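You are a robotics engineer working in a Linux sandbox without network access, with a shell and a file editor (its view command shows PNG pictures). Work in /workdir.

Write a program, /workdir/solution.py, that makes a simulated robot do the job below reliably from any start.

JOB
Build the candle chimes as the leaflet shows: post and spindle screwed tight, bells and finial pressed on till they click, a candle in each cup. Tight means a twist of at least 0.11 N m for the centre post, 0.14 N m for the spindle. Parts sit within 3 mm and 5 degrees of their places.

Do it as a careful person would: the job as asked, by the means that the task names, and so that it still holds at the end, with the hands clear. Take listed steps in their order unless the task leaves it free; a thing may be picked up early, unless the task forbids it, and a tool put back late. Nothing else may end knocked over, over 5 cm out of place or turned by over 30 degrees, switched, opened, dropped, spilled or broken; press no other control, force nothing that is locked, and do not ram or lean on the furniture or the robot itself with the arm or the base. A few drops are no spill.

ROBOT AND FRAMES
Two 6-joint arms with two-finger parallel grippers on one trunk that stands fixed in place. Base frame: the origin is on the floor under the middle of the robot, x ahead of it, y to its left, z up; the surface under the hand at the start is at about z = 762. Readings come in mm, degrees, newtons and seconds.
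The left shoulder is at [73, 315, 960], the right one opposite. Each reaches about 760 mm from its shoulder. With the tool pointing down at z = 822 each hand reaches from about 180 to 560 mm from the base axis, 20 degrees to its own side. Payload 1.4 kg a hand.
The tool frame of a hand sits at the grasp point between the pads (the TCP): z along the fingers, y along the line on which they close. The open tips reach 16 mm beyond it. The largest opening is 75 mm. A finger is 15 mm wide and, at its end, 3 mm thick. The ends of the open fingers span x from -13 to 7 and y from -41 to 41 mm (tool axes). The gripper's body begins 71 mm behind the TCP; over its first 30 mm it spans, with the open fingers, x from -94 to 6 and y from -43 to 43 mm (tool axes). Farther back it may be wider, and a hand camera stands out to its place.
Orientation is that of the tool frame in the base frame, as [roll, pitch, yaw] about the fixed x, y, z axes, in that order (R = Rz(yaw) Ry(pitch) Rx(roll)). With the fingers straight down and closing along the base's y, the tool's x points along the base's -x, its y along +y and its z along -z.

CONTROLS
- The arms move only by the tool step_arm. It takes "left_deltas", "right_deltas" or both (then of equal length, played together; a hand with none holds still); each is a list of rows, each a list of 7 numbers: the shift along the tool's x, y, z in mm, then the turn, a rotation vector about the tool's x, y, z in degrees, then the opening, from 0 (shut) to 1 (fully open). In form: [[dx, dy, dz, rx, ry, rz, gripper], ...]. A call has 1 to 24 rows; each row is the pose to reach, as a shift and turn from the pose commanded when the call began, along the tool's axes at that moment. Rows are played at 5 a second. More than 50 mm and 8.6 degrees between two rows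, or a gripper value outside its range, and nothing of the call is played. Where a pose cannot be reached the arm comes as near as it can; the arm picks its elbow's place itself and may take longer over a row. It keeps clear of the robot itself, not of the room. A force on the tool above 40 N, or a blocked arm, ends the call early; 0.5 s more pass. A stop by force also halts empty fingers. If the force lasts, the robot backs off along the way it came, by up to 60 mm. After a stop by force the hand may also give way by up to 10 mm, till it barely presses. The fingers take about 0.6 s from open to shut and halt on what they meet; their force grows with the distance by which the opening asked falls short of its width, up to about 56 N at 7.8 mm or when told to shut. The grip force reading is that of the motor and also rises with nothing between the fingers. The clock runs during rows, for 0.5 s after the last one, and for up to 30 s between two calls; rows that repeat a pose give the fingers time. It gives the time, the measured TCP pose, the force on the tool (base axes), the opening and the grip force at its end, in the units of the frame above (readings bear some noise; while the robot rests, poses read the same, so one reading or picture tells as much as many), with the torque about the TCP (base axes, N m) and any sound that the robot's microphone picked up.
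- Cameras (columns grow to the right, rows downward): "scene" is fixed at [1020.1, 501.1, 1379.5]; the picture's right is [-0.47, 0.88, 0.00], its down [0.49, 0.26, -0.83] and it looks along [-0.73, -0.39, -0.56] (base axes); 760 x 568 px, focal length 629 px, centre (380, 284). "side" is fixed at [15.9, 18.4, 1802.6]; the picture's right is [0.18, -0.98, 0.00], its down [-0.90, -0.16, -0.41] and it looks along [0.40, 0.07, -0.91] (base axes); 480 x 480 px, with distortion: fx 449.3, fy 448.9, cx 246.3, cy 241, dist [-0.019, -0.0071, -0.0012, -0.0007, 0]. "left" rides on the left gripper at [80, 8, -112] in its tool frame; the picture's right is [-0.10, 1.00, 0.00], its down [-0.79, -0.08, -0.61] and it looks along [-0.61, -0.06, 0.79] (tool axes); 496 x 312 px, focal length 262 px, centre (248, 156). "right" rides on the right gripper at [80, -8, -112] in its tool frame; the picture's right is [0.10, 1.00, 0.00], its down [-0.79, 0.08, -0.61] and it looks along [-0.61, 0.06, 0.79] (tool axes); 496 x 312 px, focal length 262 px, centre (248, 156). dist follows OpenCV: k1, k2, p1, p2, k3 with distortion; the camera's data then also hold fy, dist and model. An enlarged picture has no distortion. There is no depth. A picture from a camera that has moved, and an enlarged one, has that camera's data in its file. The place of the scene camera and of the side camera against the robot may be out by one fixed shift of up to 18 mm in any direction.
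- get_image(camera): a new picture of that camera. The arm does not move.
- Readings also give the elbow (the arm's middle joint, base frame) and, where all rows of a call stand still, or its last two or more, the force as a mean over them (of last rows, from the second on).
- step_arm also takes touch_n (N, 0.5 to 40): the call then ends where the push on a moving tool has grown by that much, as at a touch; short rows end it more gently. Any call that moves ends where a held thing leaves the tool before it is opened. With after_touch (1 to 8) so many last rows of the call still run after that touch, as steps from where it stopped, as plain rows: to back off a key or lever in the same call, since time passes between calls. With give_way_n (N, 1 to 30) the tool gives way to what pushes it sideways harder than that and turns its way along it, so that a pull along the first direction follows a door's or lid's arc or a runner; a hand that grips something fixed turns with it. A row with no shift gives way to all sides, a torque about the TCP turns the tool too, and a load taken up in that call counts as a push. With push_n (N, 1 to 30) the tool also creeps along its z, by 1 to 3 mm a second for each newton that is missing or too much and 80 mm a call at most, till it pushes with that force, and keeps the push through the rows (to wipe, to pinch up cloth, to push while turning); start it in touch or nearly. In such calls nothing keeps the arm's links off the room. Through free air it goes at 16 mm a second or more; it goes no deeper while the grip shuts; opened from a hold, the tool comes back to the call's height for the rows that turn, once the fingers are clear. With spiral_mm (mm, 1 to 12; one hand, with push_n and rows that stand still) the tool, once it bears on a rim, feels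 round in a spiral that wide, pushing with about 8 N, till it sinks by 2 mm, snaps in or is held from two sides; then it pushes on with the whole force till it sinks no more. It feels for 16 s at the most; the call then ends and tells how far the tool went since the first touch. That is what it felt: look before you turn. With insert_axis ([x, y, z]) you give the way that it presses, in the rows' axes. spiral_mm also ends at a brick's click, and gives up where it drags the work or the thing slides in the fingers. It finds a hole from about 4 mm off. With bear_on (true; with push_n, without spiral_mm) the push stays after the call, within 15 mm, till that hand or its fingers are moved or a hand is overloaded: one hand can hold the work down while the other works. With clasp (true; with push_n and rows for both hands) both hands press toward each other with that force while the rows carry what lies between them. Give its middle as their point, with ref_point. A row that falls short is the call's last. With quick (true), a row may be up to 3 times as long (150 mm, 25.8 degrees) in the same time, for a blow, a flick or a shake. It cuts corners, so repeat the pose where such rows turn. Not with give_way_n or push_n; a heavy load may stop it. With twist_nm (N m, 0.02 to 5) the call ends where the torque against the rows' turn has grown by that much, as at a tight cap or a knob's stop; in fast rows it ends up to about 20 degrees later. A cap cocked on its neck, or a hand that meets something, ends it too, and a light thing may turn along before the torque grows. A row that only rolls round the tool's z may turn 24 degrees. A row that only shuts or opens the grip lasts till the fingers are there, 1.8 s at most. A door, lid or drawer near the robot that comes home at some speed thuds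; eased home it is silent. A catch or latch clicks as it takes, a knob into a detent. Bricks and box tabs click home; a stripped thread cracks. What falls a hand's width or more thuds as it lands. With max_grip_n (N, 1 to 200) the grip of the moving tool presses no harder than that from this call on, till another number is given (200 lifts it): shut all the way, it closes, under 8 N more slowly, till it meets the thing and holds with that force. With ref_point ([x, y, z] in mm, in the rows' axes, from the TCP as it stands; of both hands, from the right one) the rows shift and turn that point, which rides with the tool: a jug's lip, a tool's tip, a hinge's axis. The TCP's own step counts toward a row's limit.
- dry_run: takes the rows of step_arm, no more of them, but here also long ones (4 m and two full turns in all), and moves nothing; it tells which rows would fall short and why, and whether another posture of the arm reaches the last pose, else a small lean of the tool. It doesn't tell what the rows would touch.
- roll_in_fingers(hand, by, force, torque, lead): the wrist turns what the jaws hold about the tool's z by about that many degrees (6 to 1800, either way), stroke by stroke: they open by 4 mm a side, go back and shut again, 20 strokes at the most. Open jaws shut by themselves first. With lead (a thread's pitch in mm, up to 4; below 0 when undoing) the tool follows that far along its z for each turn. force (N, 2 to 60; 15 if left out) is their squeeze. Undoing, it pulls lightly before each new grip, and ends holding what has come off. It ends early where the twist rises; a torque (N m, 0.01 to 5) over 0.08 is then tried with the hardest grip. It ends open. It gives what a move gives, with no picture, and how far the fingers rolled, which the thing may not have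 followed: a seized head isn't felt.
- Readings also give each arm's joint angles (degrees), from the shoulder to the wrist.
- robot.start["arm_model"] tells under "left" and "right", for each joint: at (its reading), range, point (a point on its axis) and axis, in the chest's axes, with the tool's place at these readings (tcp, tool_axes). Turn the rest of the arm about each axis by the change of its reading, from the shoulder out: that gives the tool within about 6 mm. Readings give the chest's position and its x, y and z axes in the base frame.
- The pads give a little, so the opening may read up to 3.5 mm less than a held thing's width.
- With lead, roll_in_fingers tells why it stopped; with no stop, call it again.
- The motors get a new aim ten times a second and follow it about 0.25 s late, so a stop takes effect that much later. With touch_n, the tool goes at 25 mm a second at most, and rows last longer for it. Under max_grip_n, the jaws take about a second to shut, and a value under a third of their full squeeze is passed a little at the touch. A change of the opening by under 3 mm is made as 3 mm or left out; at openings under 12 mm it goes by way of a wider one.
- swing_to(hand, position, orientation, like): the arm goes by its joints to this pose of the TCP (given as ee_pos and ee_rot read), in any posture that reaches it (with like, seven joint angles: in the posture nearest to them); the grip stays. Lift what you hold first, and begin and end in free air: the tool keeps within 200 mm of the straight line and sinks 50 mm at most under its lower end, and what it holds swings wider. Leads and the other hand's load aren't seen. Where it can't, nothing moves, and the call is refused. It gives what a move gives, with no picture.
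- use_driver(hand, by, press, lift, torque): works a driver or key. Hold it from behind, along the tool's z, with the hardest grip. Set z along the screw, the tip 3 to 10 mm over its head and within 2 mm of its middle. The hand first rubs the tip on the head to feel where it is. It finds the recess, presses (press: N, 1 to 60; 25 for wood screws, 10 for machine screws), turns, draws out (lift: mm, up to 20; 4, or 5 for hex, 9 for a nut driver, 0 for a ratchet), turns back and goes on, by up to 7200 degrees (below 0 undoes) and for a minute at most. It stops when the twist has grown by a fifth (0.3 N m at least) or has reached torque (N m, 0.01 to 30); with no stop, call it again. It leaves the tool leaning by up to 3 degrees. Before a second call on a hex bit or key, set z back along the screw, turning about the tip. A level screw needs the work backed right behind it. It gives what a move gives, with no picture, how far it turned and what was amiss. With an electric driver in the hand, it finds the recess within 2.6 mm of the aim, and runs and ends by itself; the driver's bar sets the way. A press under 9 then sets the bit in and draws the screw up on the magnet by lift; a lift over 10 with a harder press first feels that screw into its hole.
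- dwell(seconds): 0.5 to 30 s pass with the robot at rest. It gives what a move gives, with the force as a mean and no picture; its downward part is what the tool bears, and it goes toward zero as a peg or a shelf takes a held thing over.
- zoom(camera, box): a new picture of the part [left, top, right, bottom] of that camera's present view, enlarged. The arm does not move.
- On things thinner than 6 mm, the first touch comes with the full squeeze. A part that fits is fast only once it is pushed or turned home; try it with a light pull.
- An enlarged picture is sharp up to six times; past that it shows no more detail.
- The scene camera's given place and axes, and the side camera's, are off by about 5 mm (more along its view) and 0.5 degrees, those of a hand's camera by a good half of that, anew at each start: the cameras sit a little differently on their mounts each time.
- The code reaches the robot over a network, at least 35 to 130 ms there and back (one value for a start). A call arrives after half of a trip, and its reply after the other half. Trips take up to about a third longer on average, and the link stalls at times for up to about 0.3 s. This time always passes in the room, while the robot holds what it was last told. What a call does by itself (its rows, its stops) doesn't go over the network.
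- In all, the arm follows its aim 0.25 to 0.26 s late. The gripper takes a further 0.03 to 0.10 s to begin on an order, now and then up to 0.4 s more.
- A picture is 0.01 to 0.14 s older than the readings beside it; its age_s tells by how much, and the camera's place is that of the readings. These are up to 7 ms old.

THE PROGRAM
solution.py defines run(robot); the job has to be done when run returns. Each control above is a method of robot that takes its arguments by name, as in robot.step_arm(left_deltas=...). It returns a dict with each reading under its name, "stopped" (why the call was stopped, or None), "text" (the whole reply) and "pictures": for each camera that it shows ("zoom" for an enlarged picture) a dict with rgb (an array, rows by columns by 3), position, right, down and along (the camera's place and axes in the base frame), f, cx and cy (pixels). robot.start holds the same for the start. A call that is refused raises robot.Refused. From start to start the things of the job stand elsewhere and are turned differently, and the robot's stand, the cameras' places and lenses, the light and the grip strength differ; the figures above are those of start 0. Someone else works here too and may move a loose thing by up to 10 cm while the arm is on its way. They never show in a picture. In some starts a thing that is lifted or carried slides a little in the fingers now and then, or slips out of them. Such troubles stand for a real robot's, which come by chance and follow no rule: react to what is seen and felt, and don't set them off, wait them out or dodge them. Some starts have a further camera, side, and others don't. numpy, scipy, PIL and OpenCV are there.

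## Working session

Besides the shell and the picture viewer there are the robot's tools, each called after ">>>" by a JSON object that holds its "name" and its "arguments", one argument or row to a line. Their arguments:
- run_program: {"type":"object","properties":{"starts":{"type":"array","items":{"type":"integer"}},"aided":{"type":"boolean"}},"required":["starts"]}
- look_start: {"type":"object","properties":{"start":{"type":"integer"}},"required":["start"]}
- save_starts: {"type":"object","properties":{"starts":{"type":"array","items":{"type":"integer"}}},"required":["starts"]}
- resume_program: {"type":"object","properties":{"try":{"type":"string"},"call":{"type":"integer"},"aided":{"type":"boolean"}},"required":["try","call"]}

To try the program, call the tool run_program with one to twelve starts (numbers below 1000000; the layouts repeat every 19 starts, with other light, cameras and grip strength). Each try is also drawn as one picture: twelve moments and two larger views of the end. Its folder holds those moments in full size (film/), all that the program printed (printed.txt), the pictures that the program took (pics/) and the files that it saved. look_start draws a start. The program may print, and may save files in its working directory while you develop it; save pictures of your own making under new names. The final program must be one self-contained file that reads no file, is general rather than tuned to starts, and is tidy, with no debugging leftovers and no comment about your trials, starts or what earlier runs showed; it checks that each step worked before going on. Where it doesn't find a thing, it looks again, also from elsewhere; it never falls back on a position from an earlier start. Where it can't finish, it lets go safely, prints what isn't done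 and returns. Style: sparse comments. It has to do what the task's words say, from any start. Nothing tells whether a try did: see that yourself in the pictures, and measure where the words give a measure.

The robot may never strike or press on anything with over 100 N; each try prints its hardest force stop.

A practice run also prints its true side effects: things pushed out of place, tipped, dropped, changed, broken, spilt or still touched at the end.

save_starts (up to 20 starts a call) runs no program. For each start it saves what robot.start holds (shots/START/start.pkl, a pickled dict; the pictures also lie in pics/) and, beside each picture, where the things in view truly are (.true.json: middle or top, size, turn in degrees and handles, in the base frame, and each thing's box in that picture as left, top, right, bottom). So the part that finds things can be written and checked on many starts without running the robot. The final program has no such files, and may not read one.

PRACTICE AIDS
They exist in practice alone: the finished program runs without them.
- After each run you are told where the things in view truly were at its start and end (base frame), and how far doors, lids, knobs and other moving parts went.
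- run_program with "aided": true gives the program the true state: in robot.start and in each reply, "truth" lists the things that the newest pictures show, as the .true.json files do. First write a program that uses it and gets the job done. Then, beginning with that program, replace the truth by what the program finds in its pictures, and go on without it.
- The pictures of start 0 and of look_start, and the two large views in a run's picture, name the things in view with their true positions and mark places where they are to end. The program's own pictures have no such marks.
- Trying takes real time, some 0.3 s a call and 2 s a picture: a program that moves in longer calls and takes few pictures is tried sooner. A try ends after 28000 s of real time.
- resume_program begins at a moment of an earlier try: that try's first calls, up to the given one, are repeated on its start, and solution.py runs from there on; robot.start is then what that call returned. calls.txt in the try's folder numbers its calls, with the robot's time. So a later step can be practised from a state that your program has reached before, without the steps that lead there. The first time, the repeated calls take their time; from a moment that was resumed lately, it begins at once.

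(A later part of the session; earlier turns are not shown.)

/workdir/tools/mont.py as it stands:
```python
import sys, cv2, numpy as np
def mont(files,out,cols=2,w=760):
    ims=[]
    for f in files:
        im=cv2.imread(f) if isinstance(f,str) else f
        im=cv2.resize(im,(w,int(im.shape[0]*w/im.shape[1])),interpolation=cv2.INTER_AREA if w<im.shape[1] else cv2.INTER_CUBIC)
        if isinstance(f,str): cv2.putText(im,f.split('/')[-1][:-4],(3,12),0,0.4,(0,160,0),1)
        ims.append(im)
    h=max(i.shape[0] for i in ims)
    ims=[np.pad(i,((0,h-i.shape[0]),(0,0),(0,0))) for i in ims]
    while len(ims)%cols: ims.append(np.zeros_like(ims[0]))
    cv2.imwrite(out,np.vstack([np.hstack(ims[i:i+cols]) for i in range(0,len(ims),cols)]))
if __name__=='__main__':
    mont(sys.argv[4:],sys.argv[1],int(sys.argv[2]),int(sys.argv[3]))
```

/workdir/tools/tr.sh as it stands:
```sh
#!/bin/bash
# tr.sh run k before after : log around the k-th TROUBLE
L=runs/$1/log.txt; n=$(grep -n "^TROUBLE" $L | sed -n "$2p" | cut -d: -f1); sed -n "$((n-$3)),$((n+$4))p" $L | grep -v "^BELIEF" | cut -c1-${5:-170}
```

>>> {"name": "run_program", "arguments": {
  "starts": [78,79,87,94,70,71,72,73]
}}

```text
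start 78: the program ran to its end; ended at 1592 s after 1262 calls; force stops 0; side effects: none; picture: runs/032_start78/film.png
truly, at the start (base frame, mm): chime base middle [311.0, 26.0, 779.0], turned -85.0 degrees; chime candle middle [291.0, 319.0, 818.0], turned -87.0 degrees; chime candle middle [293.0, 274.0, 818.0], turned -87.0 degrees; chime candle middle [295.0, 229.0, 818.0], turned -87.0 degrees; chime candle middle [297.0, 184.0, 818.0], turned -87.0 degrees; bell arm middle [202.0, -203.0, 775.0], turned -83.0 degrees; vane wheel middle [384.0, -224.0, 806.0], turned 112.0 degrees; centre post middle [336.0, -90.0, 830.0], turned -105.0 degrees; spindle middle [463.0, -3.0, 773.0], turned -142.0 degrees; bell middle [361.0, 393.0, 777.0], turned -21.0 degrees; bell middle [486.0, 495.0, 777.0], turned -176.0 degrees; flame finial middle [272.0, 396.0, 771.0], turned 22.0 degrees; candle rack middle [294.0, 251.0, 775.0], turned -87.0 degrees; leaflet middle [620.0, 14.0, 895.0], turned -85.0 degrees
truly, at the end (base frame, mm): chime base middle [312.0, 27.0, 779.0], turned -87.0 degrees; chime candle middle [271.0, 64.0, 822.0], turned 102.0 degrees; chime candle middle [350.0, 68.0, 822.0], turned -76.0 degrees; chime candle middle [274.0, -15.0, 822.0], turned -156.0 degrees; chime candle middle [353.0, -11.0, 822.0], turned -98.0 degrees; bell arm middle [311.0, 26.0, 912.0], turned -177.0 degrees; vane wheel middle [312.0, 27.0, 963.0], turned 153.0 degrees; centre post middle [312.0, 27.0, 853.0], turned -107.0 degrees; spindle middle [312.0, 27.0, 951.0], turned -94.0 degrees; bell middle [254.0, 24.0, 921.0], turned -91.0 degrees; bell middle [369.0, 29.0, 921.0], turned 127.0 degrees; flame finial middle [312.0, 27.0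, 1018.0], turned 137.0 degrees; candle rack middle [293.0, 251.0, 775.0], turned -87.0 degrees; travel candle middle [-30.0, -520.0, 758.0], turned -168.0 degrees; tea light box middle [-20.0, -620.0, 757.0], turned 178.0 degrees; flapjack middle [473.0, 794.0, 779.0], turned -171.0 degrees

start 79: the program ran to its end; ended at 1313 s after 952 calls; force stops 0; side effects: none; picture: runs/032_start79/film.png
truly, at the start (base frame, mm): chime base middle [348.0, 30.0, 779.0], turned -79.0 degrees; chime candle middle [375.0, 436.0, 818.0], turned -87.0 degrees; chime candle middle [378.0, 391.0, 818.0], turned -87.0 degrees; chime candle middle [380.0, 346.0, 818.0], turned -87.0 degrees; chime candle middle [383.0, 301.0, 818.0], turned -87.0 degrees; bell arm middle [198.0, -165.0, 775.0], turned -104.0 degrees; vane wheel middle [316.0, -227.0, 806.0], turned -100.0 degrees; centre post middle [345.0, -113.0, 830.0], turned -64.0 degrees; spindle middle [340.0, 198.0, 773.0], turned 75.0 degrees; bell middle [558.0, 354.0, 777.0], turned -163.0 degrees; bell middle [290.0, 421.0, 777.0], turned 144.0 degrees; flame finial middle [246.0, 209.0, 771.0], turned -2.0 degrees; candle rack middle [379.0, 369.0, 775.0], turned -87.0 degrees; leaflet middle [607.0, 50.0, 895.0], turned -77.0 degrees
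truly, at the end (base frame, mm): chime base middle [349.0, 31.0, 779.0], turned -80.0 degrees; chime candle middle [303.0, 62.0, 822.0], turned 108.0 degrees; chime candle middle [380.0, 76.0, 822.0], turned -71.0 degrees; chime candle middle [316.0, -16.0, 822.0], turned 151.0 degrees; chime candle middle [394.0, -1.0, 822.0], turned -130.0 degrees; bell arm middle [349.0, 31.0, 912.0], turned -170.0 degrees; vane wheel middle [349.0, 30.0, 963.0], turned -84.0 degrees; centre post middle [349.0, 31.0, 853.0], turned -56.0 degrees; spindle middle [349.0, 31.0, 951.0], turned 33.0 degrees; bell middle [406.0, 40.0, 921.0], turned 148.0 degrees; bell middle [292.0, 21.0, 921.0], turned 54.0 degrees; flame finial middle [349.0, 30.0, 1018.0], turned 135.0 degrees; candle rack middle [379.0, 368.0, 775.0], turned -87.0 degrees; flapjack middle [473.0, 794.0, 779.0], turned -171.0 degrees

start 87: the program ran to its end; ended at 1333 s after 1071 calls; force stops 0; side effects: none; picture: runs/032_start87/film.png
truly, at the start (base frame, mm): chime base middle [303.0, 69.0, 779.0], turned 87.0 degrees; chime candle middle [380.0, 357.0, 818.0], turned -90.0 degrees; chime candle middle [380.0, 312.0, 818.0], turned -90.0 degrees; chime candle middle [380.0, 267.0, 818.0], turned -90.0 degrees; chime candle middle [380.0, 222.0, 818.0], turned -90.0 degrees; bell arm middle [202.0, -241.0, 775.0], turned -100.0 degrees; vane wheel middle [335.0, -252.0, 806.0], turned 162.0 degrees; centre post middle [269.0, -97.0, 830.0], turned -62.0 degrees; spindle middle [176.0, -49.0, 773.0], turned -147.0 degrees; bell middle [232.0, 199.0, 777.0], turned -149.0 degrees; bell middle [219.0, 347.0, 777.0], turned -105.0 degrees; flame finial middle [453.0, 270.0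, 771.0], turned 84.0 degrees; candle rack middle [380.0, 290.0, 775.0], turned -90.0 degrees; leaflet middle [585.0, -163.0, 895.0], turned -73.0 degrees
truly, at the end (base frame, mm): chime base middle [303.0, 69.0, 779.0], turned 87.0 degrees; chime candle middle [266.0, 111.0, 822.0], turned -35.0 degrees; chime candle middle [346.0, 107.0, 822.0], turned -92.0 degrees; chime candle middle [262.0, 32.0, 822.0], turned -171.0 degrees; chime candle middle [340.0, 28.0, 822.0], turned -133.0 degrees; bell arm middle [304.0, 69.0, 912.0], turned -93.0 degrees; vane wheel middle [303.0, 70.0, 963.0], turned 174.0 degrees; centre post middle [303.0, 69.0, 853.0], turned -60.0 degrees; spindle middle [303.0, 69.0, 951.0], turned -127.0 degrees; bell middle [307.0, 127.0, 921.0], turned 179.0 degrees; bell middle [301.0, 11.0, 921.0], turned -125.0 degrees; flame finial middle [303.0, 70.0, 1018.0], turned 147.0 degrees; candle rack middle [380.0, 290.0, 775.0], turned -90.0 degrees; travel candle middle [-30.0, -570.0, 758.0], turned -168.0 degrees; tea light box middle [-20.0, -670.0, 757.0], turned 178.0 degrees; flapjack middle [473.0, 744.0, 779.0], turned -171.0 degrees

start 94: the program ran to its end; ended at 1393 s after 1044 calls; force stops 0; side effects: none; picture: runs/032_start94/film.png
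truly, at the start (base frame, mm): chime base middle [408.0, 61.0, 779.0], turned -100.0 degrees; chime candle middle [381.0, 377.0, 818.0], turned -80.0 degrees; chime candle middle [389.0, 333.0, 818.0], turned -80.0 degrees; chime candle middle [397.0, 289.0, 818.0], turned -80.0 degrees; chime candle middle [405.0, 244.0, 818.0], turned -80.0 degrees; bell arm middle [219.0, -39.0, 775.0], turned 95.0 degrees; vane wheel middle [308.0, -259.0, 806.0], turned -175.0 degrees; centre post middle [443.0, -109.0, 830.0], turned -83.0 degrees; spindle middle [345.0, -127.0, 773.0], turned -151.0 degrees; bell middle [599.0, 282.0, 777.0], turned -113.0 degrees; bell middle [260.0, 189.0, 777.0], turned -51.0 degrees; flame finial middle [271.0, 122.0, 771.0], turned 100.0 degrees; candle rack middle [393.0, 311.0, 775.0], turned -80.0 degrees; leaflet middle [689.0, -26.0, 895.0], turned -103.0 degrees
truly, at the end (base frame, mm): chime base middle [409.0, 61.0, 779.0], turned -101.0 degrees; chime candle middle [377.0, 107.0, 822.0], turned -21.0 degrees; chime candle middle [454.0, 93.0, 822.0], turned -20.0 degrees; chime candle middle [362.0, 30.0, 822.0], turned -178.0 degrees; chime candle middle [440.0, 15.0, 822.0], turned -123.0 degrees; bell arm middle [409.0, 61.0, 912.0], turned -11.0 degrees; vane wheel middle [408.0, 61.0, 963.0], turned -142.0 degrees; centre post middle [409.0, 61.0, 853.0], turned -59.0 degrees; spindle middle [409.0, 61.0, 951.0], turned -150.0 degrees; bell middle [352.0, 73.0, 921.0], turned -141.0 degrees; bell middle [466.0, 50.0, 921.0], turned -78.0 degrees; flame finial middle [408.0, 62.0, 1018.0], turned -166.0 degrees; candle rack middle [393.0, 311.0, 775.0], turned -80.0 degrees; travel candle middle [20.0, -570.0, 758.0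], turned -168.0 degrees; votive box middle [-85.0, -570.0, 761.0], turned 176.0 degrees; flapjack middle [523.0, 744.0, 779.0], turned -170.0 degrees

start 70: the program ran to its end; ended at 1364 s after 1020 calls; force stops 0; side effects: none; picture: runs/032_start70/film.png
truly, at the start (base frame, mm): chime base middle [417.0, 8.0, 779.0], turned 164.0 degrees; chime candle middle [438.0, 322.0, 818.0], turned -92.0 degrees; chime candle middle [436.0, 277.0, 818.0], turned -92.0 degrees; chime candle middle [435.0, 232.0, 818.0], turned -92.0 degrees; chime candle middle [434.0, 187.0, 818.0], turned -92.0 degrees; bell arm middle [274.0, -20.0, 775.0], turned -78.0 degrees; vane wheel middle [440.0, -292.0, 806.0], turned 64.0 degrees; centre post middle [405.0, -139.0, 830.0], turned -101.0 degrees; spindle middle [284.0, -240.0, 773.0], turned 168.0 degrees; bell middle [343.0, 207.0, 777.0], turned -141.0 degrees; bell middle [557.0, 233.0, 777.0], turned 60.0 degrees; flame finial middle [406.0, 495.0, 771.0], turned -165.0 degrees; candle rack middle [436.0, 254.0, 775.0], turned -92.0 degrees; leaflet middle [687.0, -65.0, 895.0], turned -78.0 degrees; flapjack middle [523.0, 744.0, 779.0], turned -171.0 degrees
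truly, at the end (base frame, mm): chime base middle [417.0, 8.0, 779.0], turned 164.0 degrees; chime candle middle [390.0, 59.0, 822.0], turned -11.0 degrees; chime candle middle [466.0, 35.0, 822.0], turned -67.0 degrees; chime candle middle [368.0, -19.0, 822.0], turned 154.0 degrees; chime candle middle [444.0, -41.0, 822.0], turned -126.0 degrees; bell arm middle [418.0, 8.0, 912.0], turned -15.0 degrees; vane wheel middle [417.0, 8.0, 963.0], turned 96.0 degrees; centre post middle [417.0, 8.0, 853.0], turned -79.0 degrees; spindle middle [417.0, 8.0, 951.0], turned 154.0 degrees; bell middle [362.0, 24.0, 921.0], turned -172.0 degrees; bell middle [474.0, -7.0, 921.0], turned 39.0 degrees; flame finial middle [417.0, 8.0, 1018.0], turned -166.0 degrees; candle rack middle [434.0, 255.0, 775.0], turned -92.0 degrees; travel candle middle [20.0, -570.0, 758.0], turned -168.0 degrees; tea light box middle [30.0, -670.0, 757.0], turned 178.0 degrees; votive box middle [-85.0, -570.0, 761.0], turned 176.0 degrees

start 71: the program ran to its end; ended at 1234 s after 878 calls; force stops 0; side effects: none; picture: runs/032_start71/film.png
truly, at the start (base frame, mm): chime base middle [404.0, 9.0, 779.0], turned 29.0 degrees; chime candle middle [521.0, 317.0, 818.0], turned -66.0 degrees; chime candle middle [539.0, 275.0, 818.0], turned -66.0 degrees; chime candle middle [557.0, 234.0, 818.0], turned -66.0 degrees; chime candle middle [575.0, 193.0, 818.0], turned -66.0 degrees; bell arm middle [310.0, -171.0, 775.0], turned -174.0 degrees; vane wheel middle [377.0, -323.0, 806.0], turned 99.0 degrees; centre post middle [558.0, -111.0, 830.0], turned -92.0 degrees; spindle middle [469.0, -170.0, 773.0], turned 58.0 degrees; bell middle [418.0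, 220.0, 777.0], turned -60.0 degrees; bell middle [327.0, 365.0, 777.0], turned -115.0 degrees; flame finial middle [292.0, 265.0, 771.0], turned -129.0 degrees; leaflet middle [730.0, -147.0, 895.0], turned -96.0 degrees; candle rack middle [548.0, 255.0, 775.0], turned -66.0 degrees
truly, at the end (base frame, mm): chime base middle [404.0, 10.0, 779.0], turned 29.0 degrees; chime candle middle [417.0, 65.0, 822.0], turned -24.0 degrees; chime candle middle [350.0, 25.0, 822.0], turned -132.0 degrees; chime candle middle [459.0, -7.0, 822.0], turned -114.0 degrees; chime candle middle [389.0, -43.0, 822.0], turned -73.0 degrees; bell arm middle [403.0, 11.0, 912.0], turned -83.0 degrees; vane wheel middle [377.0, -322.0, 806.0], turned 102.0 degrees; centre post middle [404.0, 10.0, 853.0], turned -13.0 degrees; spindle middle [404.0, 10.0, 951.0], turned -106.0 degrees; bell middle [418.0, 220.0, 777.0], turned -60.0 degrees; bell middle [447.0, 48.0, 794.0], turned -159.0 degrees; flame finial middle [292.0, 265.0, 771.0], turned -129.0 degrees; travel candle middle [70.0, -620.0, 758.0], turned -168.0 degrees; tea light box middle [80.0, -720.0, 757.0], turned 178.0 degrees; votive box middle [-35.0, -620.0, 761.0], turned 176.0 degrees; candle rack middle [546.0, 256.0, 775.0], turned -66.0 degrees
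stopped no way to take the bell

start 72: the program ran to its end; ended at 1762 s after 1392 calls; force stops 0; side effects: none; picture: runs/032_start72/film.png
truly, at the start (base frame, mm): chime base middle [374.0, 3.0, 779.0], turned 41.0 degrees; chime candle middle [502.0, 298.0, 818.0], turned -82.0 degrees; chime candle middle [509.0, 253.0, 818.0], turned -82.0 degrees; chime candle middle [515.0, 208.0, 818.0], turned -82.0 degrees; chime candle middle [521.0, 164.0, 818.0], turned -82.0 degrees; bell arm middle [298.0, -298.0, 775.0], turned 126.0 degrees; vane wheel middle [479.0, -266.0, 806.0], turned 88.0 degrees; centre post middle [430.0, -143.0, 830.0], turned -100.0 degrees; spindle middle [354.0, -182.0, 773.0], turned -105.0 degrees; bell middle [428.0, 172.0, 777.0], turned 40.0 degrees; bell middle [300.0, 229.0, 777.0], turned -55.0 degrees; flame finial middle [364.0, 232.0, 771.0], turned 68.0 degrees; leaflet middle [682.0, -144.0, 895.0], turned -95.0 degrees; candle rack middle [512.0, 231.0, 775.0], turned -82.0 degrees
truly, at the end (base frame, mm): chime base middle [376.0, 35.0, 779.0], turned 72.0 degrees; chime candle middle [351.0, 84.0, 822.0], turned -110.0 degrees; chime candle middle [327.0, 10.0, 822.0], turned 75.0 degrees; chime candle middle [488.0, 54.0, 772.0], turned -56.0 degrees; chime candle middle [402.0, -15.0, 822.0], turned -110.0 degrees; bell arm middle [377.0, 34.0, 912.0], turned -102.0 degrees; vane wheel middle [479.0, -266.0, 806.0], turned 88.0 degrees; centre post middle [376.0, 35.0, 853.0], turned -48.0 degrees; spindle middle [376.0, 35.0, 951.0], turned -154.0 degrees; bell middle [365.0, -22.0, 921.0], turned 52.0 degrees; bell middle [389.0, 91.0, 921.0], turned -37.0 degrees;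 flame finial middle [364.0, 232.0, 771.0], turned 68.0 degrees; travel candle middle [70.0, -570.0, 758.0], turned -168.0 degrees; tea light box middle [80.0, -670.0, 757.0], turned 178.0 degrees; candle rack middle [512.0, 231.0, 775.0], turned -82.0 degrees; matchbox middle [-35.0, -670.0, 749.0], turned -174.0 degrees
stopped no way to take the candle

start 73: the program ran to its end; ended at 1444 s after 1077 calls; force stops 0; side effects: none; picture: runs/032_start73/film.png
truly, at the start (base frame, mm): chime base middle [455.0, 27.0, 779.0], turned 92.0 degrees; chime candle middle [491.0, 434.0, 818.0], turned -75.0 degrees; chime candle middle [502.0, 391.0, 818.0], turned -75.0 degrees; chime candle middle [513.0, 347.0, 818.0], turned -75.0 degrees; chime candle middle [525.0, 304.0, 818.0], turned -75.0 degrees; bell arm middle [302.0, -181.0, 775.0], turned 71.0 degrees; vane wheel middle [461.0, -255.0, 806.0], turned 177.0 degrees; centre post middle [513.0, -132.0, 830.0], turned -88.0 degrees; spindle middle [349.0, 166.0, 773.0], turned -138.0 degrees; bell middle [262.0, 211.0, 777.0], turned -38.0 degrees; bell middle [419.0, 404.0, 777.0], turned -142.0 degrees; flame finial middle [475.0, 210.0, 771.0], turned -68.0 degrees; candle rack middle [508.0, 369.0, 775.0], turned -75.0 degrees; leaflet middle [722.0, 59.0, 895.0], turned -77.0 degrees
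truly, at the end (base frame, mm): chime base middle [413.0, 25.0, 779.0], turned 128.0 degrees; chime candle middle [358.0, 31.0, 822.0], turned -101.0 degrees; chime candle middle [451.0, 78.0, 777.0], turned -43.0 degrees; chime candle middle [407.0, -29.0, 822.0], turned -60.0 degrees; chime candle middle [468.0, 19.0, 822.0], turned -57.0 degrees; bell arm middle [413.0, 26.0, 912.0], turned 149.0 degrees; vane wheel middle [461.0, -255.0, 806.0], turned 177.0 degrees; centre post middle [413.0, 25.0, 853.0], turned -12.0 degrees; spindle middle [413.0, 25.0, 951.0], turned -161.0 degrees; bell middle [363.0, 56.0, 921.0], turned 72.0 degrees; bell middle [462.0, -5.0, 921.0], turned -135.0 degrees; flame finial middle [475.0, 210.0, 771.0], turned -68.0 degrees; candle rack middle [505.0, 369.0, 775.0], turned -75.0 degrees
stopped it can't find the base
```

```bash
cd /workdir; for s in 78 79 87 94 70 71 72 73; do echo == $s; grep -E "^TROUBLE|CRASH|STOPPED|^STEP" runs/032_start$s/log.txt | uniq | awk '/^STEP/{st=$0;next}{print substr(st,6,14) "| " $0}' | sed -E 's/:[0-9]+//g' | cut -c1-150; done
```

```text
== 78
== 79
== 87
== 94
== 70
9 vane wheel o| TROUBLE Lost("the candle isn't where it was") t1163 #834 approach <grasp <regrip <straighten <place_wheel <perform <build 
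== 71
7 bell 1 press| TROUBLE Lost("the bell isn't where it was") t1085 #782 verify <leave <press <press_on <perform <build 
7 bell 1 press| TROUBLE Trouble('out of reach') t1166 #851 line <approach <grasp <lift <move <take <bring <press_on <perform <build 
7 bell 1 press| TROUBLE Trouble('no way to take the bell') t1174 #856 take <bring <press_on <perform <build 
7 bell 1 press| TROUBLE Trouble('no way to take the bell') t1182 #859 take <bring <press_on <perform <build 
7 bell 1 press| TROUBLE Trouble('no way to take the bell') t1190 #862 take <bring <press_on <perform <build 
7 bell 1 press| TROUBLE Trouble('no way to take the bell') t1198 #865 take <bring <press_on <perform <build 
7 bell 1 press| TROUBLE Trouble('no way to take the bell') t1205 #868 take <bring <press_on <perform <build 
7 bell 1 press| TROUBLE Trouble('no way to take the bell') t1213 #871 take <bring <press_on <perform <build 
7 bell 1 press| STOPPED Trouble('no way to take the bell') Traceback (most recent call last):
== 72
9 vane wheel o| TROUBLE Trouble("the candle doesn't sit right") t1228 #944 verify <leave <straighten <place_wheel <perform <build 
9 vane wheel o| TROUBLE Lost("the candle isn't where it was") t1240 #956 check <approach <grasp <regrip <straighten <place_wheel <perform <build 
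2 candle 2 in | TROUBLE Trouble('the candle lies badly in the hand') t1275 #987 bring <place <place_candle <perform <build 
2 candle 2 in | TROUBLE Lost("the candle isn't where it was") t1356 #1054 verify <leave <place <place_candle <perform <build 
2 candle 2 in | TROUBLE Lost("the candle isn't where it was") t1552 #1225 verify <leave <straighten <place_candle <perform <build 
2 candle 2 in | TROUBLE Lost("the candle isn't where it was") t1708 #1368 verify <leave <place <place_candle <perform <build 
2 candle 2 in | TROUBLE Trouble('no way to take the candle') t1723 #1381 take <bring <place <place_candle <perform <build 
2 candle 2 in | TROUBLE Trouble('no way to take the candle') t1732 #1383 take <bring <place <place_candle <perform <build 
2 candle 2 in | TROUBLE Trouble('no way to take the candle') t1739 #1385 take <bring <place <place_candle <perform <build 
2 candle 2 in | TROUBLE Trouble('no way to take the candle') t1746 #1387 take <bring <place <place_candle <perform <build 
2 candle 2 in | STOPPED Trouble('no way to take the candle') Traceback (most recent call last):
== 73
1 candle 1 in | TROUBLE Trouble('out of reach') t404 #273 line <hover <enter <bring <place <place_candle <perform <build 
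6 spindle scre| TROUBLE Trouble('the spindle lies otherwise') t670 #537 check <approach <grasp <lift <take <bring <start_thread <screw_on <perform <bu
9 vane wheel o| TROUBLE Lost("the candle isn't where it was") t1273 #983 verify <leave <straighten <place_wheel <perform <build 
9 vane wheel o| STOPPED Missing("it can't find the base") Traceback (most recent call last):
```

```bash
cd /workdir && tools/tr.sh 032_start71 1 75 4 150
```

```text
-- take bell 
 OPTION cpu1: 86 left [('lean 20 toward 20', array([323.3, 371. , 795.9])), ('lean 20 toward -31', array([459.2,  47.2, 940.6]))] 
-- grasp left bell 
-- approach left bell 
  #720 t1015 L1 0.0mm 0.0d g38 > 408.7 25.8 1023.4 F-2,1,-1 M-0.03 op37.7 sq0   
  #721 t1019 L16 407.2mm 103.5d g38 > 321.3 371.1 838.1 F0,0,0 M0.00 op37.7 sq0   
-- check left bell 
   @722 left: bell 83/3.7 
   @723 scene: bell 77/0.1 
   @724 scene: rack 77/0.1 whee 81/0.0 bell 80/0.0 
  #725 t1021 L5 32.5mm 0.6d g38 touch_=18 > 319.2 370.5 811.1 F-1,-0,3 M0.00 op37.7 sq0   
   @726 left: fing 90/0.0 fing 89/0.0 bell 84/0.8 
  #727 t1023 L3 13.6mm 0.5d g38 touch_=18 > 320.1 370.7 797.4 F0,0,0 M-0.03 op37.7 sq0   
   @728 left: fing 89/0.0 fing 90/0.0 bell 85/0.6 
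  #729 t1024 L2 2.7mm 0.4d g38 > 319.7 371.4 794.8 F1,-0,1 M0.01 op37.7 sq0   
  #730 t1026 L2 1.2mm 0.2d g38 > 320.3 371.3 794.6 F-0,-0,0 M0.01 op37.7 sq0   
  #731 t1026 L2 0.9mm 0.1d g38 > 322.1 371.8 795.5 F-1,1,0 M0.03 op37.7 sq0   
  #732 t1028 L3 0.0mm 0.0d g0 max_gr=50 > 323.1 371.9 796.4 F-1,0,-0 M-0.02 op12.9 sq48   
  #733 t1030 L6 47.4mm 0.1d g0 > 318.6 371.0 840.0 F1,-1,-2 M0.02 op12.9 sq48   
   @734 left: fing 66/0.0 fing 71/0.0 bell 80/1.4 
 in hand 1.0,0.1,-0.2 tilt 1.1 yaw 1 
 route left 3 cpu0.4 
  #735 t1035 L15 379.3mm 52.5d g0 > 458.2 47.3 973.6 F-3,1,-1 M0.01 op12.9 sq48   
-- enter left arm 
   @736 left: fing 76/0.0 fing 81/0.0 arm 11/5.4 arm 32!4/3.7 bell 79/0.3 base 56/0.9 whee 78/0.4 post 58/1.3 spin 75/0.5 cand 17/0.0 cand 19/0.3 base
   @737 scene: arm 7/0.0 arm 17/23.6 bell 82/1.1 
   @738 side: base 75/0.2 
  #739 t1038 L4 19.8mm 0.5d g0 > 458.7 47.8 951.6 F2,-2,1 M0.03 op12.9 sq48   
  #740 t1039 L1 1.1mm 0.4d g0 > 459.0 48.2 950.7 F-2,1,-0 M0.03 op12.9 sq48   
  #741 t1040 L1 1.3mm 0.3d g0 > 458.1 47.5 950.2 F2,-1,1 M-0.01 op12.9 sq48   
  #742 t1041 L1 1.9mm 0.1d g0 > 458.2 47.7 950.2 F-1,-1,-1 M-0.02 op12.9 sq48   
  #743 t1042 L1 1.5mm 0.1d g0 > 458.7 46.9 953.3 F4,-4,2 M0.01 op12.9 sq48   
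   @744 left: fing 80/0.0 fing 80/0.0 arm 6/0.6 arm 32!3/8.4 bell 73/0.2 base 74/1.1 whee 69/1.5 post 42/0.7 spin 82/0.4 cand 55/0.1 cand 30/0.2 base 
   @745 scene: arm 8/0.1 arm 33!5/3.0 bell 84/0.2 
   @746 left: fing 80/0.0 fing 83/0.0 base 77/0.1 
   @747 side: base 76/0.0 
  #748 t1045 L1 1.5mm 0.0d g0 > 458.0 47.2 952.6 F2,-2,0 M-0.04 op12.9 sq48   
 hover -0.1,-0.6,11.9 tilt 0.1 yaw 1 
  #749 t1046 L2 4.2mm 0.1d g0 > 456.6 47.5 947.6 F-6,4,-4 M-0.07 op12.9 sq48   
  #750 t1047 L2 2.5mm 0.2d g0 > 457.4 47.9 947.8 F-1,0,-0 M-0.01 op12.9 sq48   
  #751 t1048 L3 5.0mm 0.1d g0 > 458.5 47.0 944.6 F4,-4,1 M0.03 op12.9 sq48   
  #752 t1049 L3 4.5mm 0.2d g0 > 457.9 47.6 939.0 F1,-1,1 M0.01 op12.9 sq48   
  #753 t1050 L1 2.6mm 0.1d g0 > 458.6 47.7 936.6 F1,-1,0 M0.02 op12.9 sq48   
  #754 t1051 L1 0.2mm 0.0d g0 > 458.6 47.7 936.7 F1,-1,0 M0.01 op12.9 sq48   
 sunk -0.2,0.2,-4.0 tilt 0.1 yaw 1 
   @755 left: fing 80/0.0 fing 83/0.0 arm 8/0.6 arm 82!7/1.2 bell 77/0.1 
   @756 scene: arm 9/0.1 arm 15/22.3 bell 83/1.0 
-- press bell 
  #757 t1053 L4 20.4mm 3.8d g0 > 456.8 48.6 928.4 F1,-1,0 M-0.02 op12.9 sq48   
  #758 t1055 L4 22.6mm 3.4d g0 > 450.8 52.6 910.7 F1,-0,1 M-0.02 op12.9 sq48   
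  #759 t1056 L4 26.4mm 3.8d g0 > 450.1 54.1 891.6 F2,-1,2 M-0.04 op12.9 sq48   
  #760 t1058 L4 21.2mm 1.9d g0 > 450.2 54.1 875.9 F1,-1,4 M0.04 op12.9 sq48   
  #761 t1059 L4 18.9mm 1.7d g0 > 450.3 53.1 874.4 F3,-0,11 M0.00 op12.9 sq48   
  #762 t1060 L4 9.7mm 1.5d g0 > 449.8 53.1 873.8 F1,-0,13 M-0.01 op12.9 sq48   
  #763 t1062 L4 9.2mm 1.5d g0 > 449.8 53.5 872.9 F2,0,14 M0.00 op12.9 sq48   
  #764 t1063 L4 8.9mm 1.4d g0 > 449.6 53.2 872.2 F1,0,18 M-0.01 op12.9 sq48   
  #765 t1065 L4 9.0mm 1.4d g0 > 441.3 58.9 822.8 F1,-2,1 M0.00 op12.9 sq48   
  #766 t1066 L4 38.0mm 0.3d g0 > 447.3 55.6 810.9 F3,-1,12 M-0.03 op12.9 sq48   
  #767 t1068 L4 10.1mm 0.5d g0 > 448.1 55.5 809.7 F2,-2,18 M0.00 op12.9 sq49   
  #768 t1069 L4 39.6mm 5.4d g0 > 448.2 56.1 812.3 F-1,0,6 M-0.03 op12.9 sq48   
  #769 t1070 L4 31.9mm 4.1d g0 > 448.4 56.4 816.6 F-0,-0,-1 M-0.01 op12.9 sq48   
  #770 t1072 L4 33.4mm 4.1d g0 > 454.2 55.2 845.7 F1,-1,-1 M0.02 op12.9 sq48   
-- release left arm 
  #771 t1073 L1 6.5mm 0.8d g0 > 454.6 56.7 843.9 F-1,-0,-1 M0.01 op12.9 sq49   
  #772 t1074 L3 0.0mm 0.0d g30 > 454.6 56.7 844.0 F0,-0,1 M0.01 op29.9 sq0   
  #773 t1076 L6 45.7mm 0.4d g30 > 453.5 59.4 885.2 F-0,-1,-1 M0.00 op29.9 sq0   
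   @774 left: fing 82/0.0 fing 77/0.0 arm 8/0.4 arm 11/2.5 bell 19/0.6 bell 40/15.5 base 63/0.8 whee 45/1.1 post 53/0.3 spin 73/0.8 cand 90/0.1 cand 3
   @775 side: arm 36/0.2 arm 39/4.4 bell 32/2.0 bell 54/12.2 
  #776 t1080 L4 24.4mm 0.5d g30 > 452.2 59.2 910.7 F-1,0,-1 M0.01 op29.9 sq0   
  #777 t1081 L4 24.7mm 0.4d g30 > 450.4 59.6 937.7 F-1,1,-1 M0.02 op29.9 sq0   
  #778 t1082 L4 24.2mm 0.3d g30 > 448.5 60.2 964.6 F-2,1,-2 M0.03 op29.9 sq0   
  #779 t1084 L4 26.9mm 0.3d g30 > 445.5 62.4 992.0 F-3,3,-2 M0.01 op29.9 sq0   
  #780 t1085 L4 96.8mm 14.7d g30 > 355.2 96.2 974.2 F0,1,-1 M-0.01 op29.9 sq0   
   @781 left: fing 94/0.0 fing 85/0.0 arm 5/2.5 arm 5/7.2 bell 37/10.3 bell 31/10.4 base 80/9.6 whee 17/4.0 post 69/0.8 spin 36/0.7 cand 90/0.7 cand 6
   @782 scene: arm 6/0.3 arm 13/5.2 bell 36/3.0 bell 41/8.5 
TROUBLE Lost("the bell isn't where it was") t1085 #782 verify:1957 <leave:1945 <press:2135 <press_on:2146 <perform:2226 <build:2251 
  #783 t1089 L3 6.7mm 1.1d g30 > 349.9 92.3 972.4 F1,-1,0 M-0.02 op29.9 sq0   
  #784 t1090 L2 0.0mm 0.0d g36 > 349.8 92.1 972.3 F-0,-0,0 M0.00 op35.9 sq0   
  #785 t1091 R3 1.6mm 0.3d g37 > 250.5 -467.0 983.4 F0,-1,1 M0.00 op36.9 sq0   
-- trace bell 
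```

```bash
cd /workdir && awk '/^STEP 5/,/^STEP 7/' runs/032_start71/log.txt | grep -v "^BELIEF" | awk '/-- release/{f=1} f' | sed -E 's/ (fing|cand|whee|fini|bell|rack) [0-9]+(![0-9]+)?\/[0-9.]+//g' | grep -E "arm [0-9]|^--|VERIF|tight|STEP|twist|M0.[1-9]" | cut -c1-150 | head -120
```

```text
-- release right post 
   @508 right: arm 83/0.8 post 75/1.3 base 96/0.2 
   @509 scene: arm 87/0.6 post 76/0.0 
 VERIFIED arm -0.1,0.5,0.0 tilt 0.1 yaw 17 
STEP 6 spindle screwed tight 
-- start_thread spindle 
-- take spindle 
-- grasp right spindle 
-- approach right spindle 
-- check right spindle 
-- enter right post 
   @532 right: post 73/4.3 spin 82/0.3 arm 72/1.3 
   @535 right: post 75/0.5 spin 81/0.1 arm 69/0.2 
  #548 t691 R2 4.5mm 8.0d g0 twist_=0.2 > 403.5 12.7 923.9 F2,-0,0 M0.07 op19.9 sq28   
-- release right post 
 VERIFIED spindle 0.0,-0.0,0.1 tilt 0.3 yaw 11 
-- screw spindle 
-- approach left spindle 
-- check left spindle 
   @558 left: spin 85/3.8 arm 90/0.5 
   @562 left: spin 77/1.2 arm 80/0.1 
   @569 left: post 86/1.9 spin 80/1.5 base 81/0.9 arm 77/0.1 
  #575 t734 L21 17.2mm 159.5d g0 twist_=0.18 > 412.1 20.6 931.8 F-9,5,2 M0.01 op21.0 sq21   
   @579 left: post 93/1.1 spin 83/0.4 base 80/0.3 arm 74/0.3 
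  #585 t754 L21 17.0mm 159.3d g0 twist_=0.18 > 412.1 20.2 929.7 F-4,1,2 M0.04 op20.0 sq22   
   @589 left: post 91/1.0 spin 78/0.4 base 83/0.3 arm 80/0.1 
  #595 t774 L21 18.3mm 159.4d g0 twist_=0.18 > 412.0 20.4 930.3 F-5,2,1 M0.05 op21.2 sq21   
   @599 left: post 93/0.5 spin 81/0.7 base 83/0.1 arm 81/0.3 
  #603 t793 L21 21.1mm 159.5d g0 twist_=0.18 > 412.5 20.3 931.9 F-2,-0,3 M-0.02 op20.0 sq22   
   @607 left: post 91/0.3 spin 82/0.4 base 87/0.1 arm 82/0.1 
  #613 t814 L21 19.6mm 159.4d g0 twist_=0.18 > 412.8 20.5 931.2 F0,-1,3 M0.07 op21.1 sq22   
   @617 left: post 94/0.6 spin 86/1.1 base 83/0.6 arm 79/0.2 
  #623 t835 L21 21.8mm 159.2d g0 twist_=0.18 > 412.5 21.5 931.4 F-7,2,-0 M0.00 op20.0 sq22   
   @627 left: post 89/0.7 spin 79/0.8 base 82/0.4 arm 79/0.2 
  #631 t852 L21 18.6mm 159.5d g0 twist_=0.18 > 411.6 19.5 929.4 F-5,1,2 M0.05 op21.1 sq22   
   @635 left: post 89/0.5 spin 84/0.3 base 83/0.5 arm 79/0.2 
  #640 t871 L21 20.5mm 159.5d g0 twist_=0.18 > 412.4 21.2 930.5 F-4,1,1 M0.01 op20.0 sq22   
   @644 left: post 87/0.7 spin 79/0.5 base 84/1.3 arm 78/0.3 
  #650 t891 L21 18.8mm 159.6d g0 twist_=0.18 > 412.1 20.5 927.5 F3,-4,3 M0.06 op21.2 sq21   
   @654 left: post 89/0.9 spin 80/0.8 base 81/0.4 arm 83/0.2 
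  #660 t911 L21 20.5mm 159.3d g0 twist_=0.18 > 412.7 21.7 929.5 F-1,-2,2 M0.05 op20.1 sq22   
   @664 left: post 88/0.4 spin 78/0.2 base 86/0.1 arm 78/0.2 
  #668 t931 L21 19.2mm 159.4d g0 twist_=0.18 > 412.8 21.6 928.0 F-9,2,2 M0.05 op21.1 sq21   
   @672 left: post 86/0.4 spin 81/0.9 base 87/0.6 arm 78/0.1 
  #678 t951 L21 19.3mm 159.6d g0 twist_=0.18 > 413.2 21.7 925.6 F-6,3,3 M0.08 op20.4 sq21   
   @682 left: post 50/4.0 post 50/9.7 spin 83/2.5 base 55/2.7 arm 25/0.2 base 61/1.4 arm 27/0.4 post 36/0.2 post 47/5.9 spin 69/1.3 spin 65/1.8 
  #688 t972 L21 20.3mm 159.7d g0 twist_=0.18 > 413.8 23.0 924.8 F-7,3,2 M0.03 op21.1 sq21   
   @692 left: post 41/10.3 post 43/9.9 spin 78/0.7 base 53/1.7 arm 21/0.8 base 57/0.2 arm 21/0.4 post 32/0.3 post 40/9.4 spin 76/0.7 
  #698 t993 L21 17.8mm 159.5d g0 twist_=0.18 > 410.7 22.1 928.0 F0,-1,1 M-0.08 op20.1 sq21 row 16 (left): the torque grew by the amount asked; the com
-- tighten left spindle 
  #703 t999 L2 2.9mm 2.6d g0 > 409.6 23.7 924.6 F-2,-0,11 M0.16 op19.7 sq54   
  #704 t1000 L2 1.2mm 2.5d g0 > 409.5 23.8 924.4 F-6,2,8 M0.35 op19.7 sq54   
  #705 t1001 L2 0.5mm 1.0d g0 > 410.2 23.8 924.8 F-0,0,12 M0.25 op19.6 sq54   
  #706 t1002 L2 0.5mm 1.0d g0 > 409.5 23.0 924.7 F-2,0,11 M0.21 op19.7 sq54   
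  #707 t1003 L2 0.5mm 1.0d g0 > 410.4 23.7 925.0 F-2,1,11 M0.22 op19.6 sq54   
  #708 t1004 L2 0.5mm 1.0d g0 > 410.4 24.2 924.9 F-5,2,9 M0.37 op19.7 sq54   
 tight True 
   @714 left: spin 83/4.6 arm 2/0.0 arm 1/0.1 spin 84/2.6 
 VERIFIED spindle 0.0,0.2,0.3 tilt 0.2 yaw 41 
STEP 7 bell 1 pressed on 
```

```bash
cd /workdir && R=runs/032_start71; python3 tools/mont.py /tmp/m.png 3 620 $R/v0672_left.jpg $R/v0682_left.jpg $R/v0692_left.jpg $R/v0714_left.jpg $R/v0736_left.jpg $R/v0737_scene.jpg; sed -n '/#672 /,/#682/p' $R/log.txt | head -0; grep -A12 "^   @672" $R/log.txt | cut -c1-140; grep -B1 -A1 "^STEP [67]" $R/log.txt | grep BELIEF | cut -c1-420;  grep "^BELIEF" $R/log.txt | sed -n '7,8p' | cut -c1-420
```

```text
   @672 left: fing 74/0.0 fing 77/0.0 post 86/0.4 spin 81/0.9 base 87/0.6 arm 78/0.1 cand 58!3/1.2 cand 87/0.3 bell 75/0.3 
  #673 t940 L2 2.7mm 0.5d g41 > 406.9 15.3 928.4 F-1,2,-0 M0.03 op41.0 sq0   
  #674 t941 L2 0.2mm 0.2d g41 > 407.0 15.2 928.4 F-1,2,-0 M-0.01 op41.0 sq0   
  #675 t942 L2 0.3mm 0.2d g41 > 406.8 15.2 928.1 F-1,2,-1 M0.05 op41.0 sq0   
  #676 t944 L3 0.0mm 0.0d g0 max_gr=25 > 407.3 14.3 927.5 F-2,2,0 M-0.03 op20.7 sq21   
  #677 t946 L4 14.5mm 2.0d g0 > 407.0 14.1 926.8 F2,-1,6 M-0.01 op20.7 sq21   
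  #678 t951 L21 19.3mm 159.6d g0 twist_=0.18 > 413.2 21.7 925.6 F-6,3,3 M0.08 op20.4 sq21   
  #679 t953 L4 14.8mm 2.8d g0 > 413.1 20.7 926.6 F-3,2,-2 M-0.01 op20.4 sq22   
  #680 t954 L2 0.0mm 0.0d g41 > 413.3 20.0 925.8 F1,0,1 M-0.04 op41.2 sq0   
  #681 t959 L21 10.5mm 160.5d g41 > 407.7 17.2 923.2 F-5,5,-2 M-0.03 op41.2 sq0   
   @682 left: fing 74/0.0 fing 72/0.0 post 50/4.0 post 50/9.7 spin 83/2.5 base 55/2.7 arm 25/0.2 cand 80/2.9 cand 28/2.0 cand 79!4/6.7 bell 
  #683 t961 L2 4.7mm 0.3d g41 touch_=18 > 406.2 16.6 924.2 F-1,2,-0 M0.01 op41.2 sq0   
  #684 t962 L2 0.4mm 0.1d g41 > 406.2 16.6 924.2 F-1,2,-1 M-0.03 op41.2 sq0   
BELIEF base 411,17,778 y29 t0; leaflet 744,-140,894 y-96 t0; rack 550,266,775 y114 t0; candle 397,-35,821 y108 t0; candle 465,2,821 y60 t0; candle 358,31,822 y48 t0; candle 425,71,821 y148 t0; wheel 391,-316,806 y100 t0; post 411,17,852 y12 t0; arm 411,18,912 y29 t0; finial 294,270,770 y51 t95; bell 421,228,776 y1 t0; spindle 411,17,951 y54 t0; bell 387,-378,774 y27 t107; 
BELIEF base 411,17,778 y29 t0; leaflet 744,-140,894 y-96 t0; rack 550,266,775 y114 t0; candle 398,-35,821 y108 t0; candle 466,2,821 y60 t0; candle 358,31,822 y48 t0; candle 426,71,821 y148 t0; wheel 392,-316,806 y100 t0; post 411,17,852 y12 t0; arm 411,18,912 y29 t0; finial 294,270,770 y52 t95; bell 421,228,776 y1 t0; spindle 412,17,951 y54 t0; bell 384,-368,774 y10 t107; 
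BELIEF base 411,17,778 y29 t0; leaflet 744,-140,894 y-96 t0; rack 550,266,775 y114 t0; candle 398,-35,821 y108 t0; candle 466,2,821 y60 t0; candle 358,31,822 y48 t0; candle 426,71,821 y148 t0; wheel 392,-316,806 y100 t0; post 411,17,852 y12 t0; arm 411,18,912 y29 t0; finial 294,270,770 y52 t95; bell 421,228,776 y1 t0; spindle 412,17,951 y54 t0; bell 384,-368,774 y10 t107; 
BELIEF base 411,17,778 y29 t0; leaflet 744,-140,894 y-96 t0; rack 550,266,775 y114 t0; candle 398,-35,821 y108 t0; candle 466,2,821 y60 t0; candle 358,31,822 y48 t0; candle 426,71,821 y148 t0; wheel 392,-316,806 y100 t0; post 411,17,852 y12 t0; arm 411,18,912 y29 t0; finial 294,270,770 y52 t95; bell 421,228,776 y1 t0; spindle 412,17,951 y54 t0; bell 384,-368,774 y10 t107; 
BELIEF base 411,17,778 y29 t0; leaflet 744,-140,894 y-96 t0; rack 550,266,775 y114 t0; candle 398,-35,821 y108 t0; candle 466,2,821 y60 t0; candle 358,31,822 y48 t0; candle 426,71,821 y148 t0; wheel 392,-316,806 y100 t0; post 411,17,852 y12 t0; arm 411,18,912 y29 t0; finial 294,270,770 y52 t95; bell 421,228,776 y1 t0; spindle 412,17,951 y54 t0; bell 384,-368,774 y10 t107; 
BELIEF base 411,17,778 y29 t0; leaflet 744,-140,894 y-96 t0; rack 550,266,775 y114 t0; candle 398,-35,821 y108 t0; candle 466,2,821 y60 t0; candle 358,31,822 y48 t0; candle 426,71,821 y148 t0; wheel 392,-316,806 y100 t0; post 411,17,852 y12 t0; arm 411,18,912 y29 t0; finial 294,270,770 y52 t95; bell 421,228,776 y1 t0; spindle 412,17,951 y54 t0; bell 384,-368,774 y10 t107; 
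BELIEF base 411,17,778 y29 t0; leaflet 744,-140,894 y-96 t0; rack 550,266,775 y114 t0; candle 398,-35,821 y108 t0; candle 466,2,821 y60 t0; candle 358,31,822 y48 t0; candle 426,71,821 y148 t0; wheel 392,-316,806 y100 t0; post 411,17,852 y12 t0; arm 411,18,912 y29 t0; finial 294,270,770 y52 t95; bell 421,228,776 y1 t0; spindle 412,17,951 y54 t0; bell 384,-368,774 y10 t107; 
BELIEF base 411,17,778 y29 t0; leaflet 744,-140,894 y-96 t0; rack 550,266,775 y114 t0; candle 398,-35,821 y108 t0; candle 466,2,821 y60 t0; candle 358,31,822 y48 t0; candle 426,71,821 y148 t0; wheel 392,-316,806 y100 t0; post 411,17,852 y12 t0; arm 411,18,912 y29 t0; finial 294,270,770 y52 t95; bell 421,228,776 y1 t0; spindle 412,17,951 y54 t0; bell 384,-368,774 y10 t107; 
BELIEF base 410,16,778 y29 t0; leaflet 744,-140,894 y-96 t0; rack 550,265,775 y114 t0; candle 396,-37,821 y108 t0; candle 464,1,821 y61 t0; candle 357,30,822 y48 t0; candle 425,69,821 y149 t0; wheel 389,-316,806 y100 t0; post 410,16,852 y12 t0; arm 410,16,912 y28 t0; spindle 479,-162,772 y30 t89; finial 293,270,770 y51 t95; bell 326,371,777 y0 t0; bell 420,227,776 y2 t0; 
BELIEF base 411,16,778 y29 t0; leaflet 744,-140,894 y-96 t0; rack 550,266,775 y114 t0; candle 397,-36,821 y107 t0; candle 465,1,821 y58 t0; candle 358,31,822 y48 t0; candle 426,70,821 y147 t0; wheel 390,-316,806 y100 t0; post 411,16,852 y12 t0; arm 411,17,912 y28 t0; finial 293,270,770 y51 t95; bell 327,372,777 y0 t0; bell 421,228,776 y1 t0; spindle 411,16,951 y53 t0; 
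```

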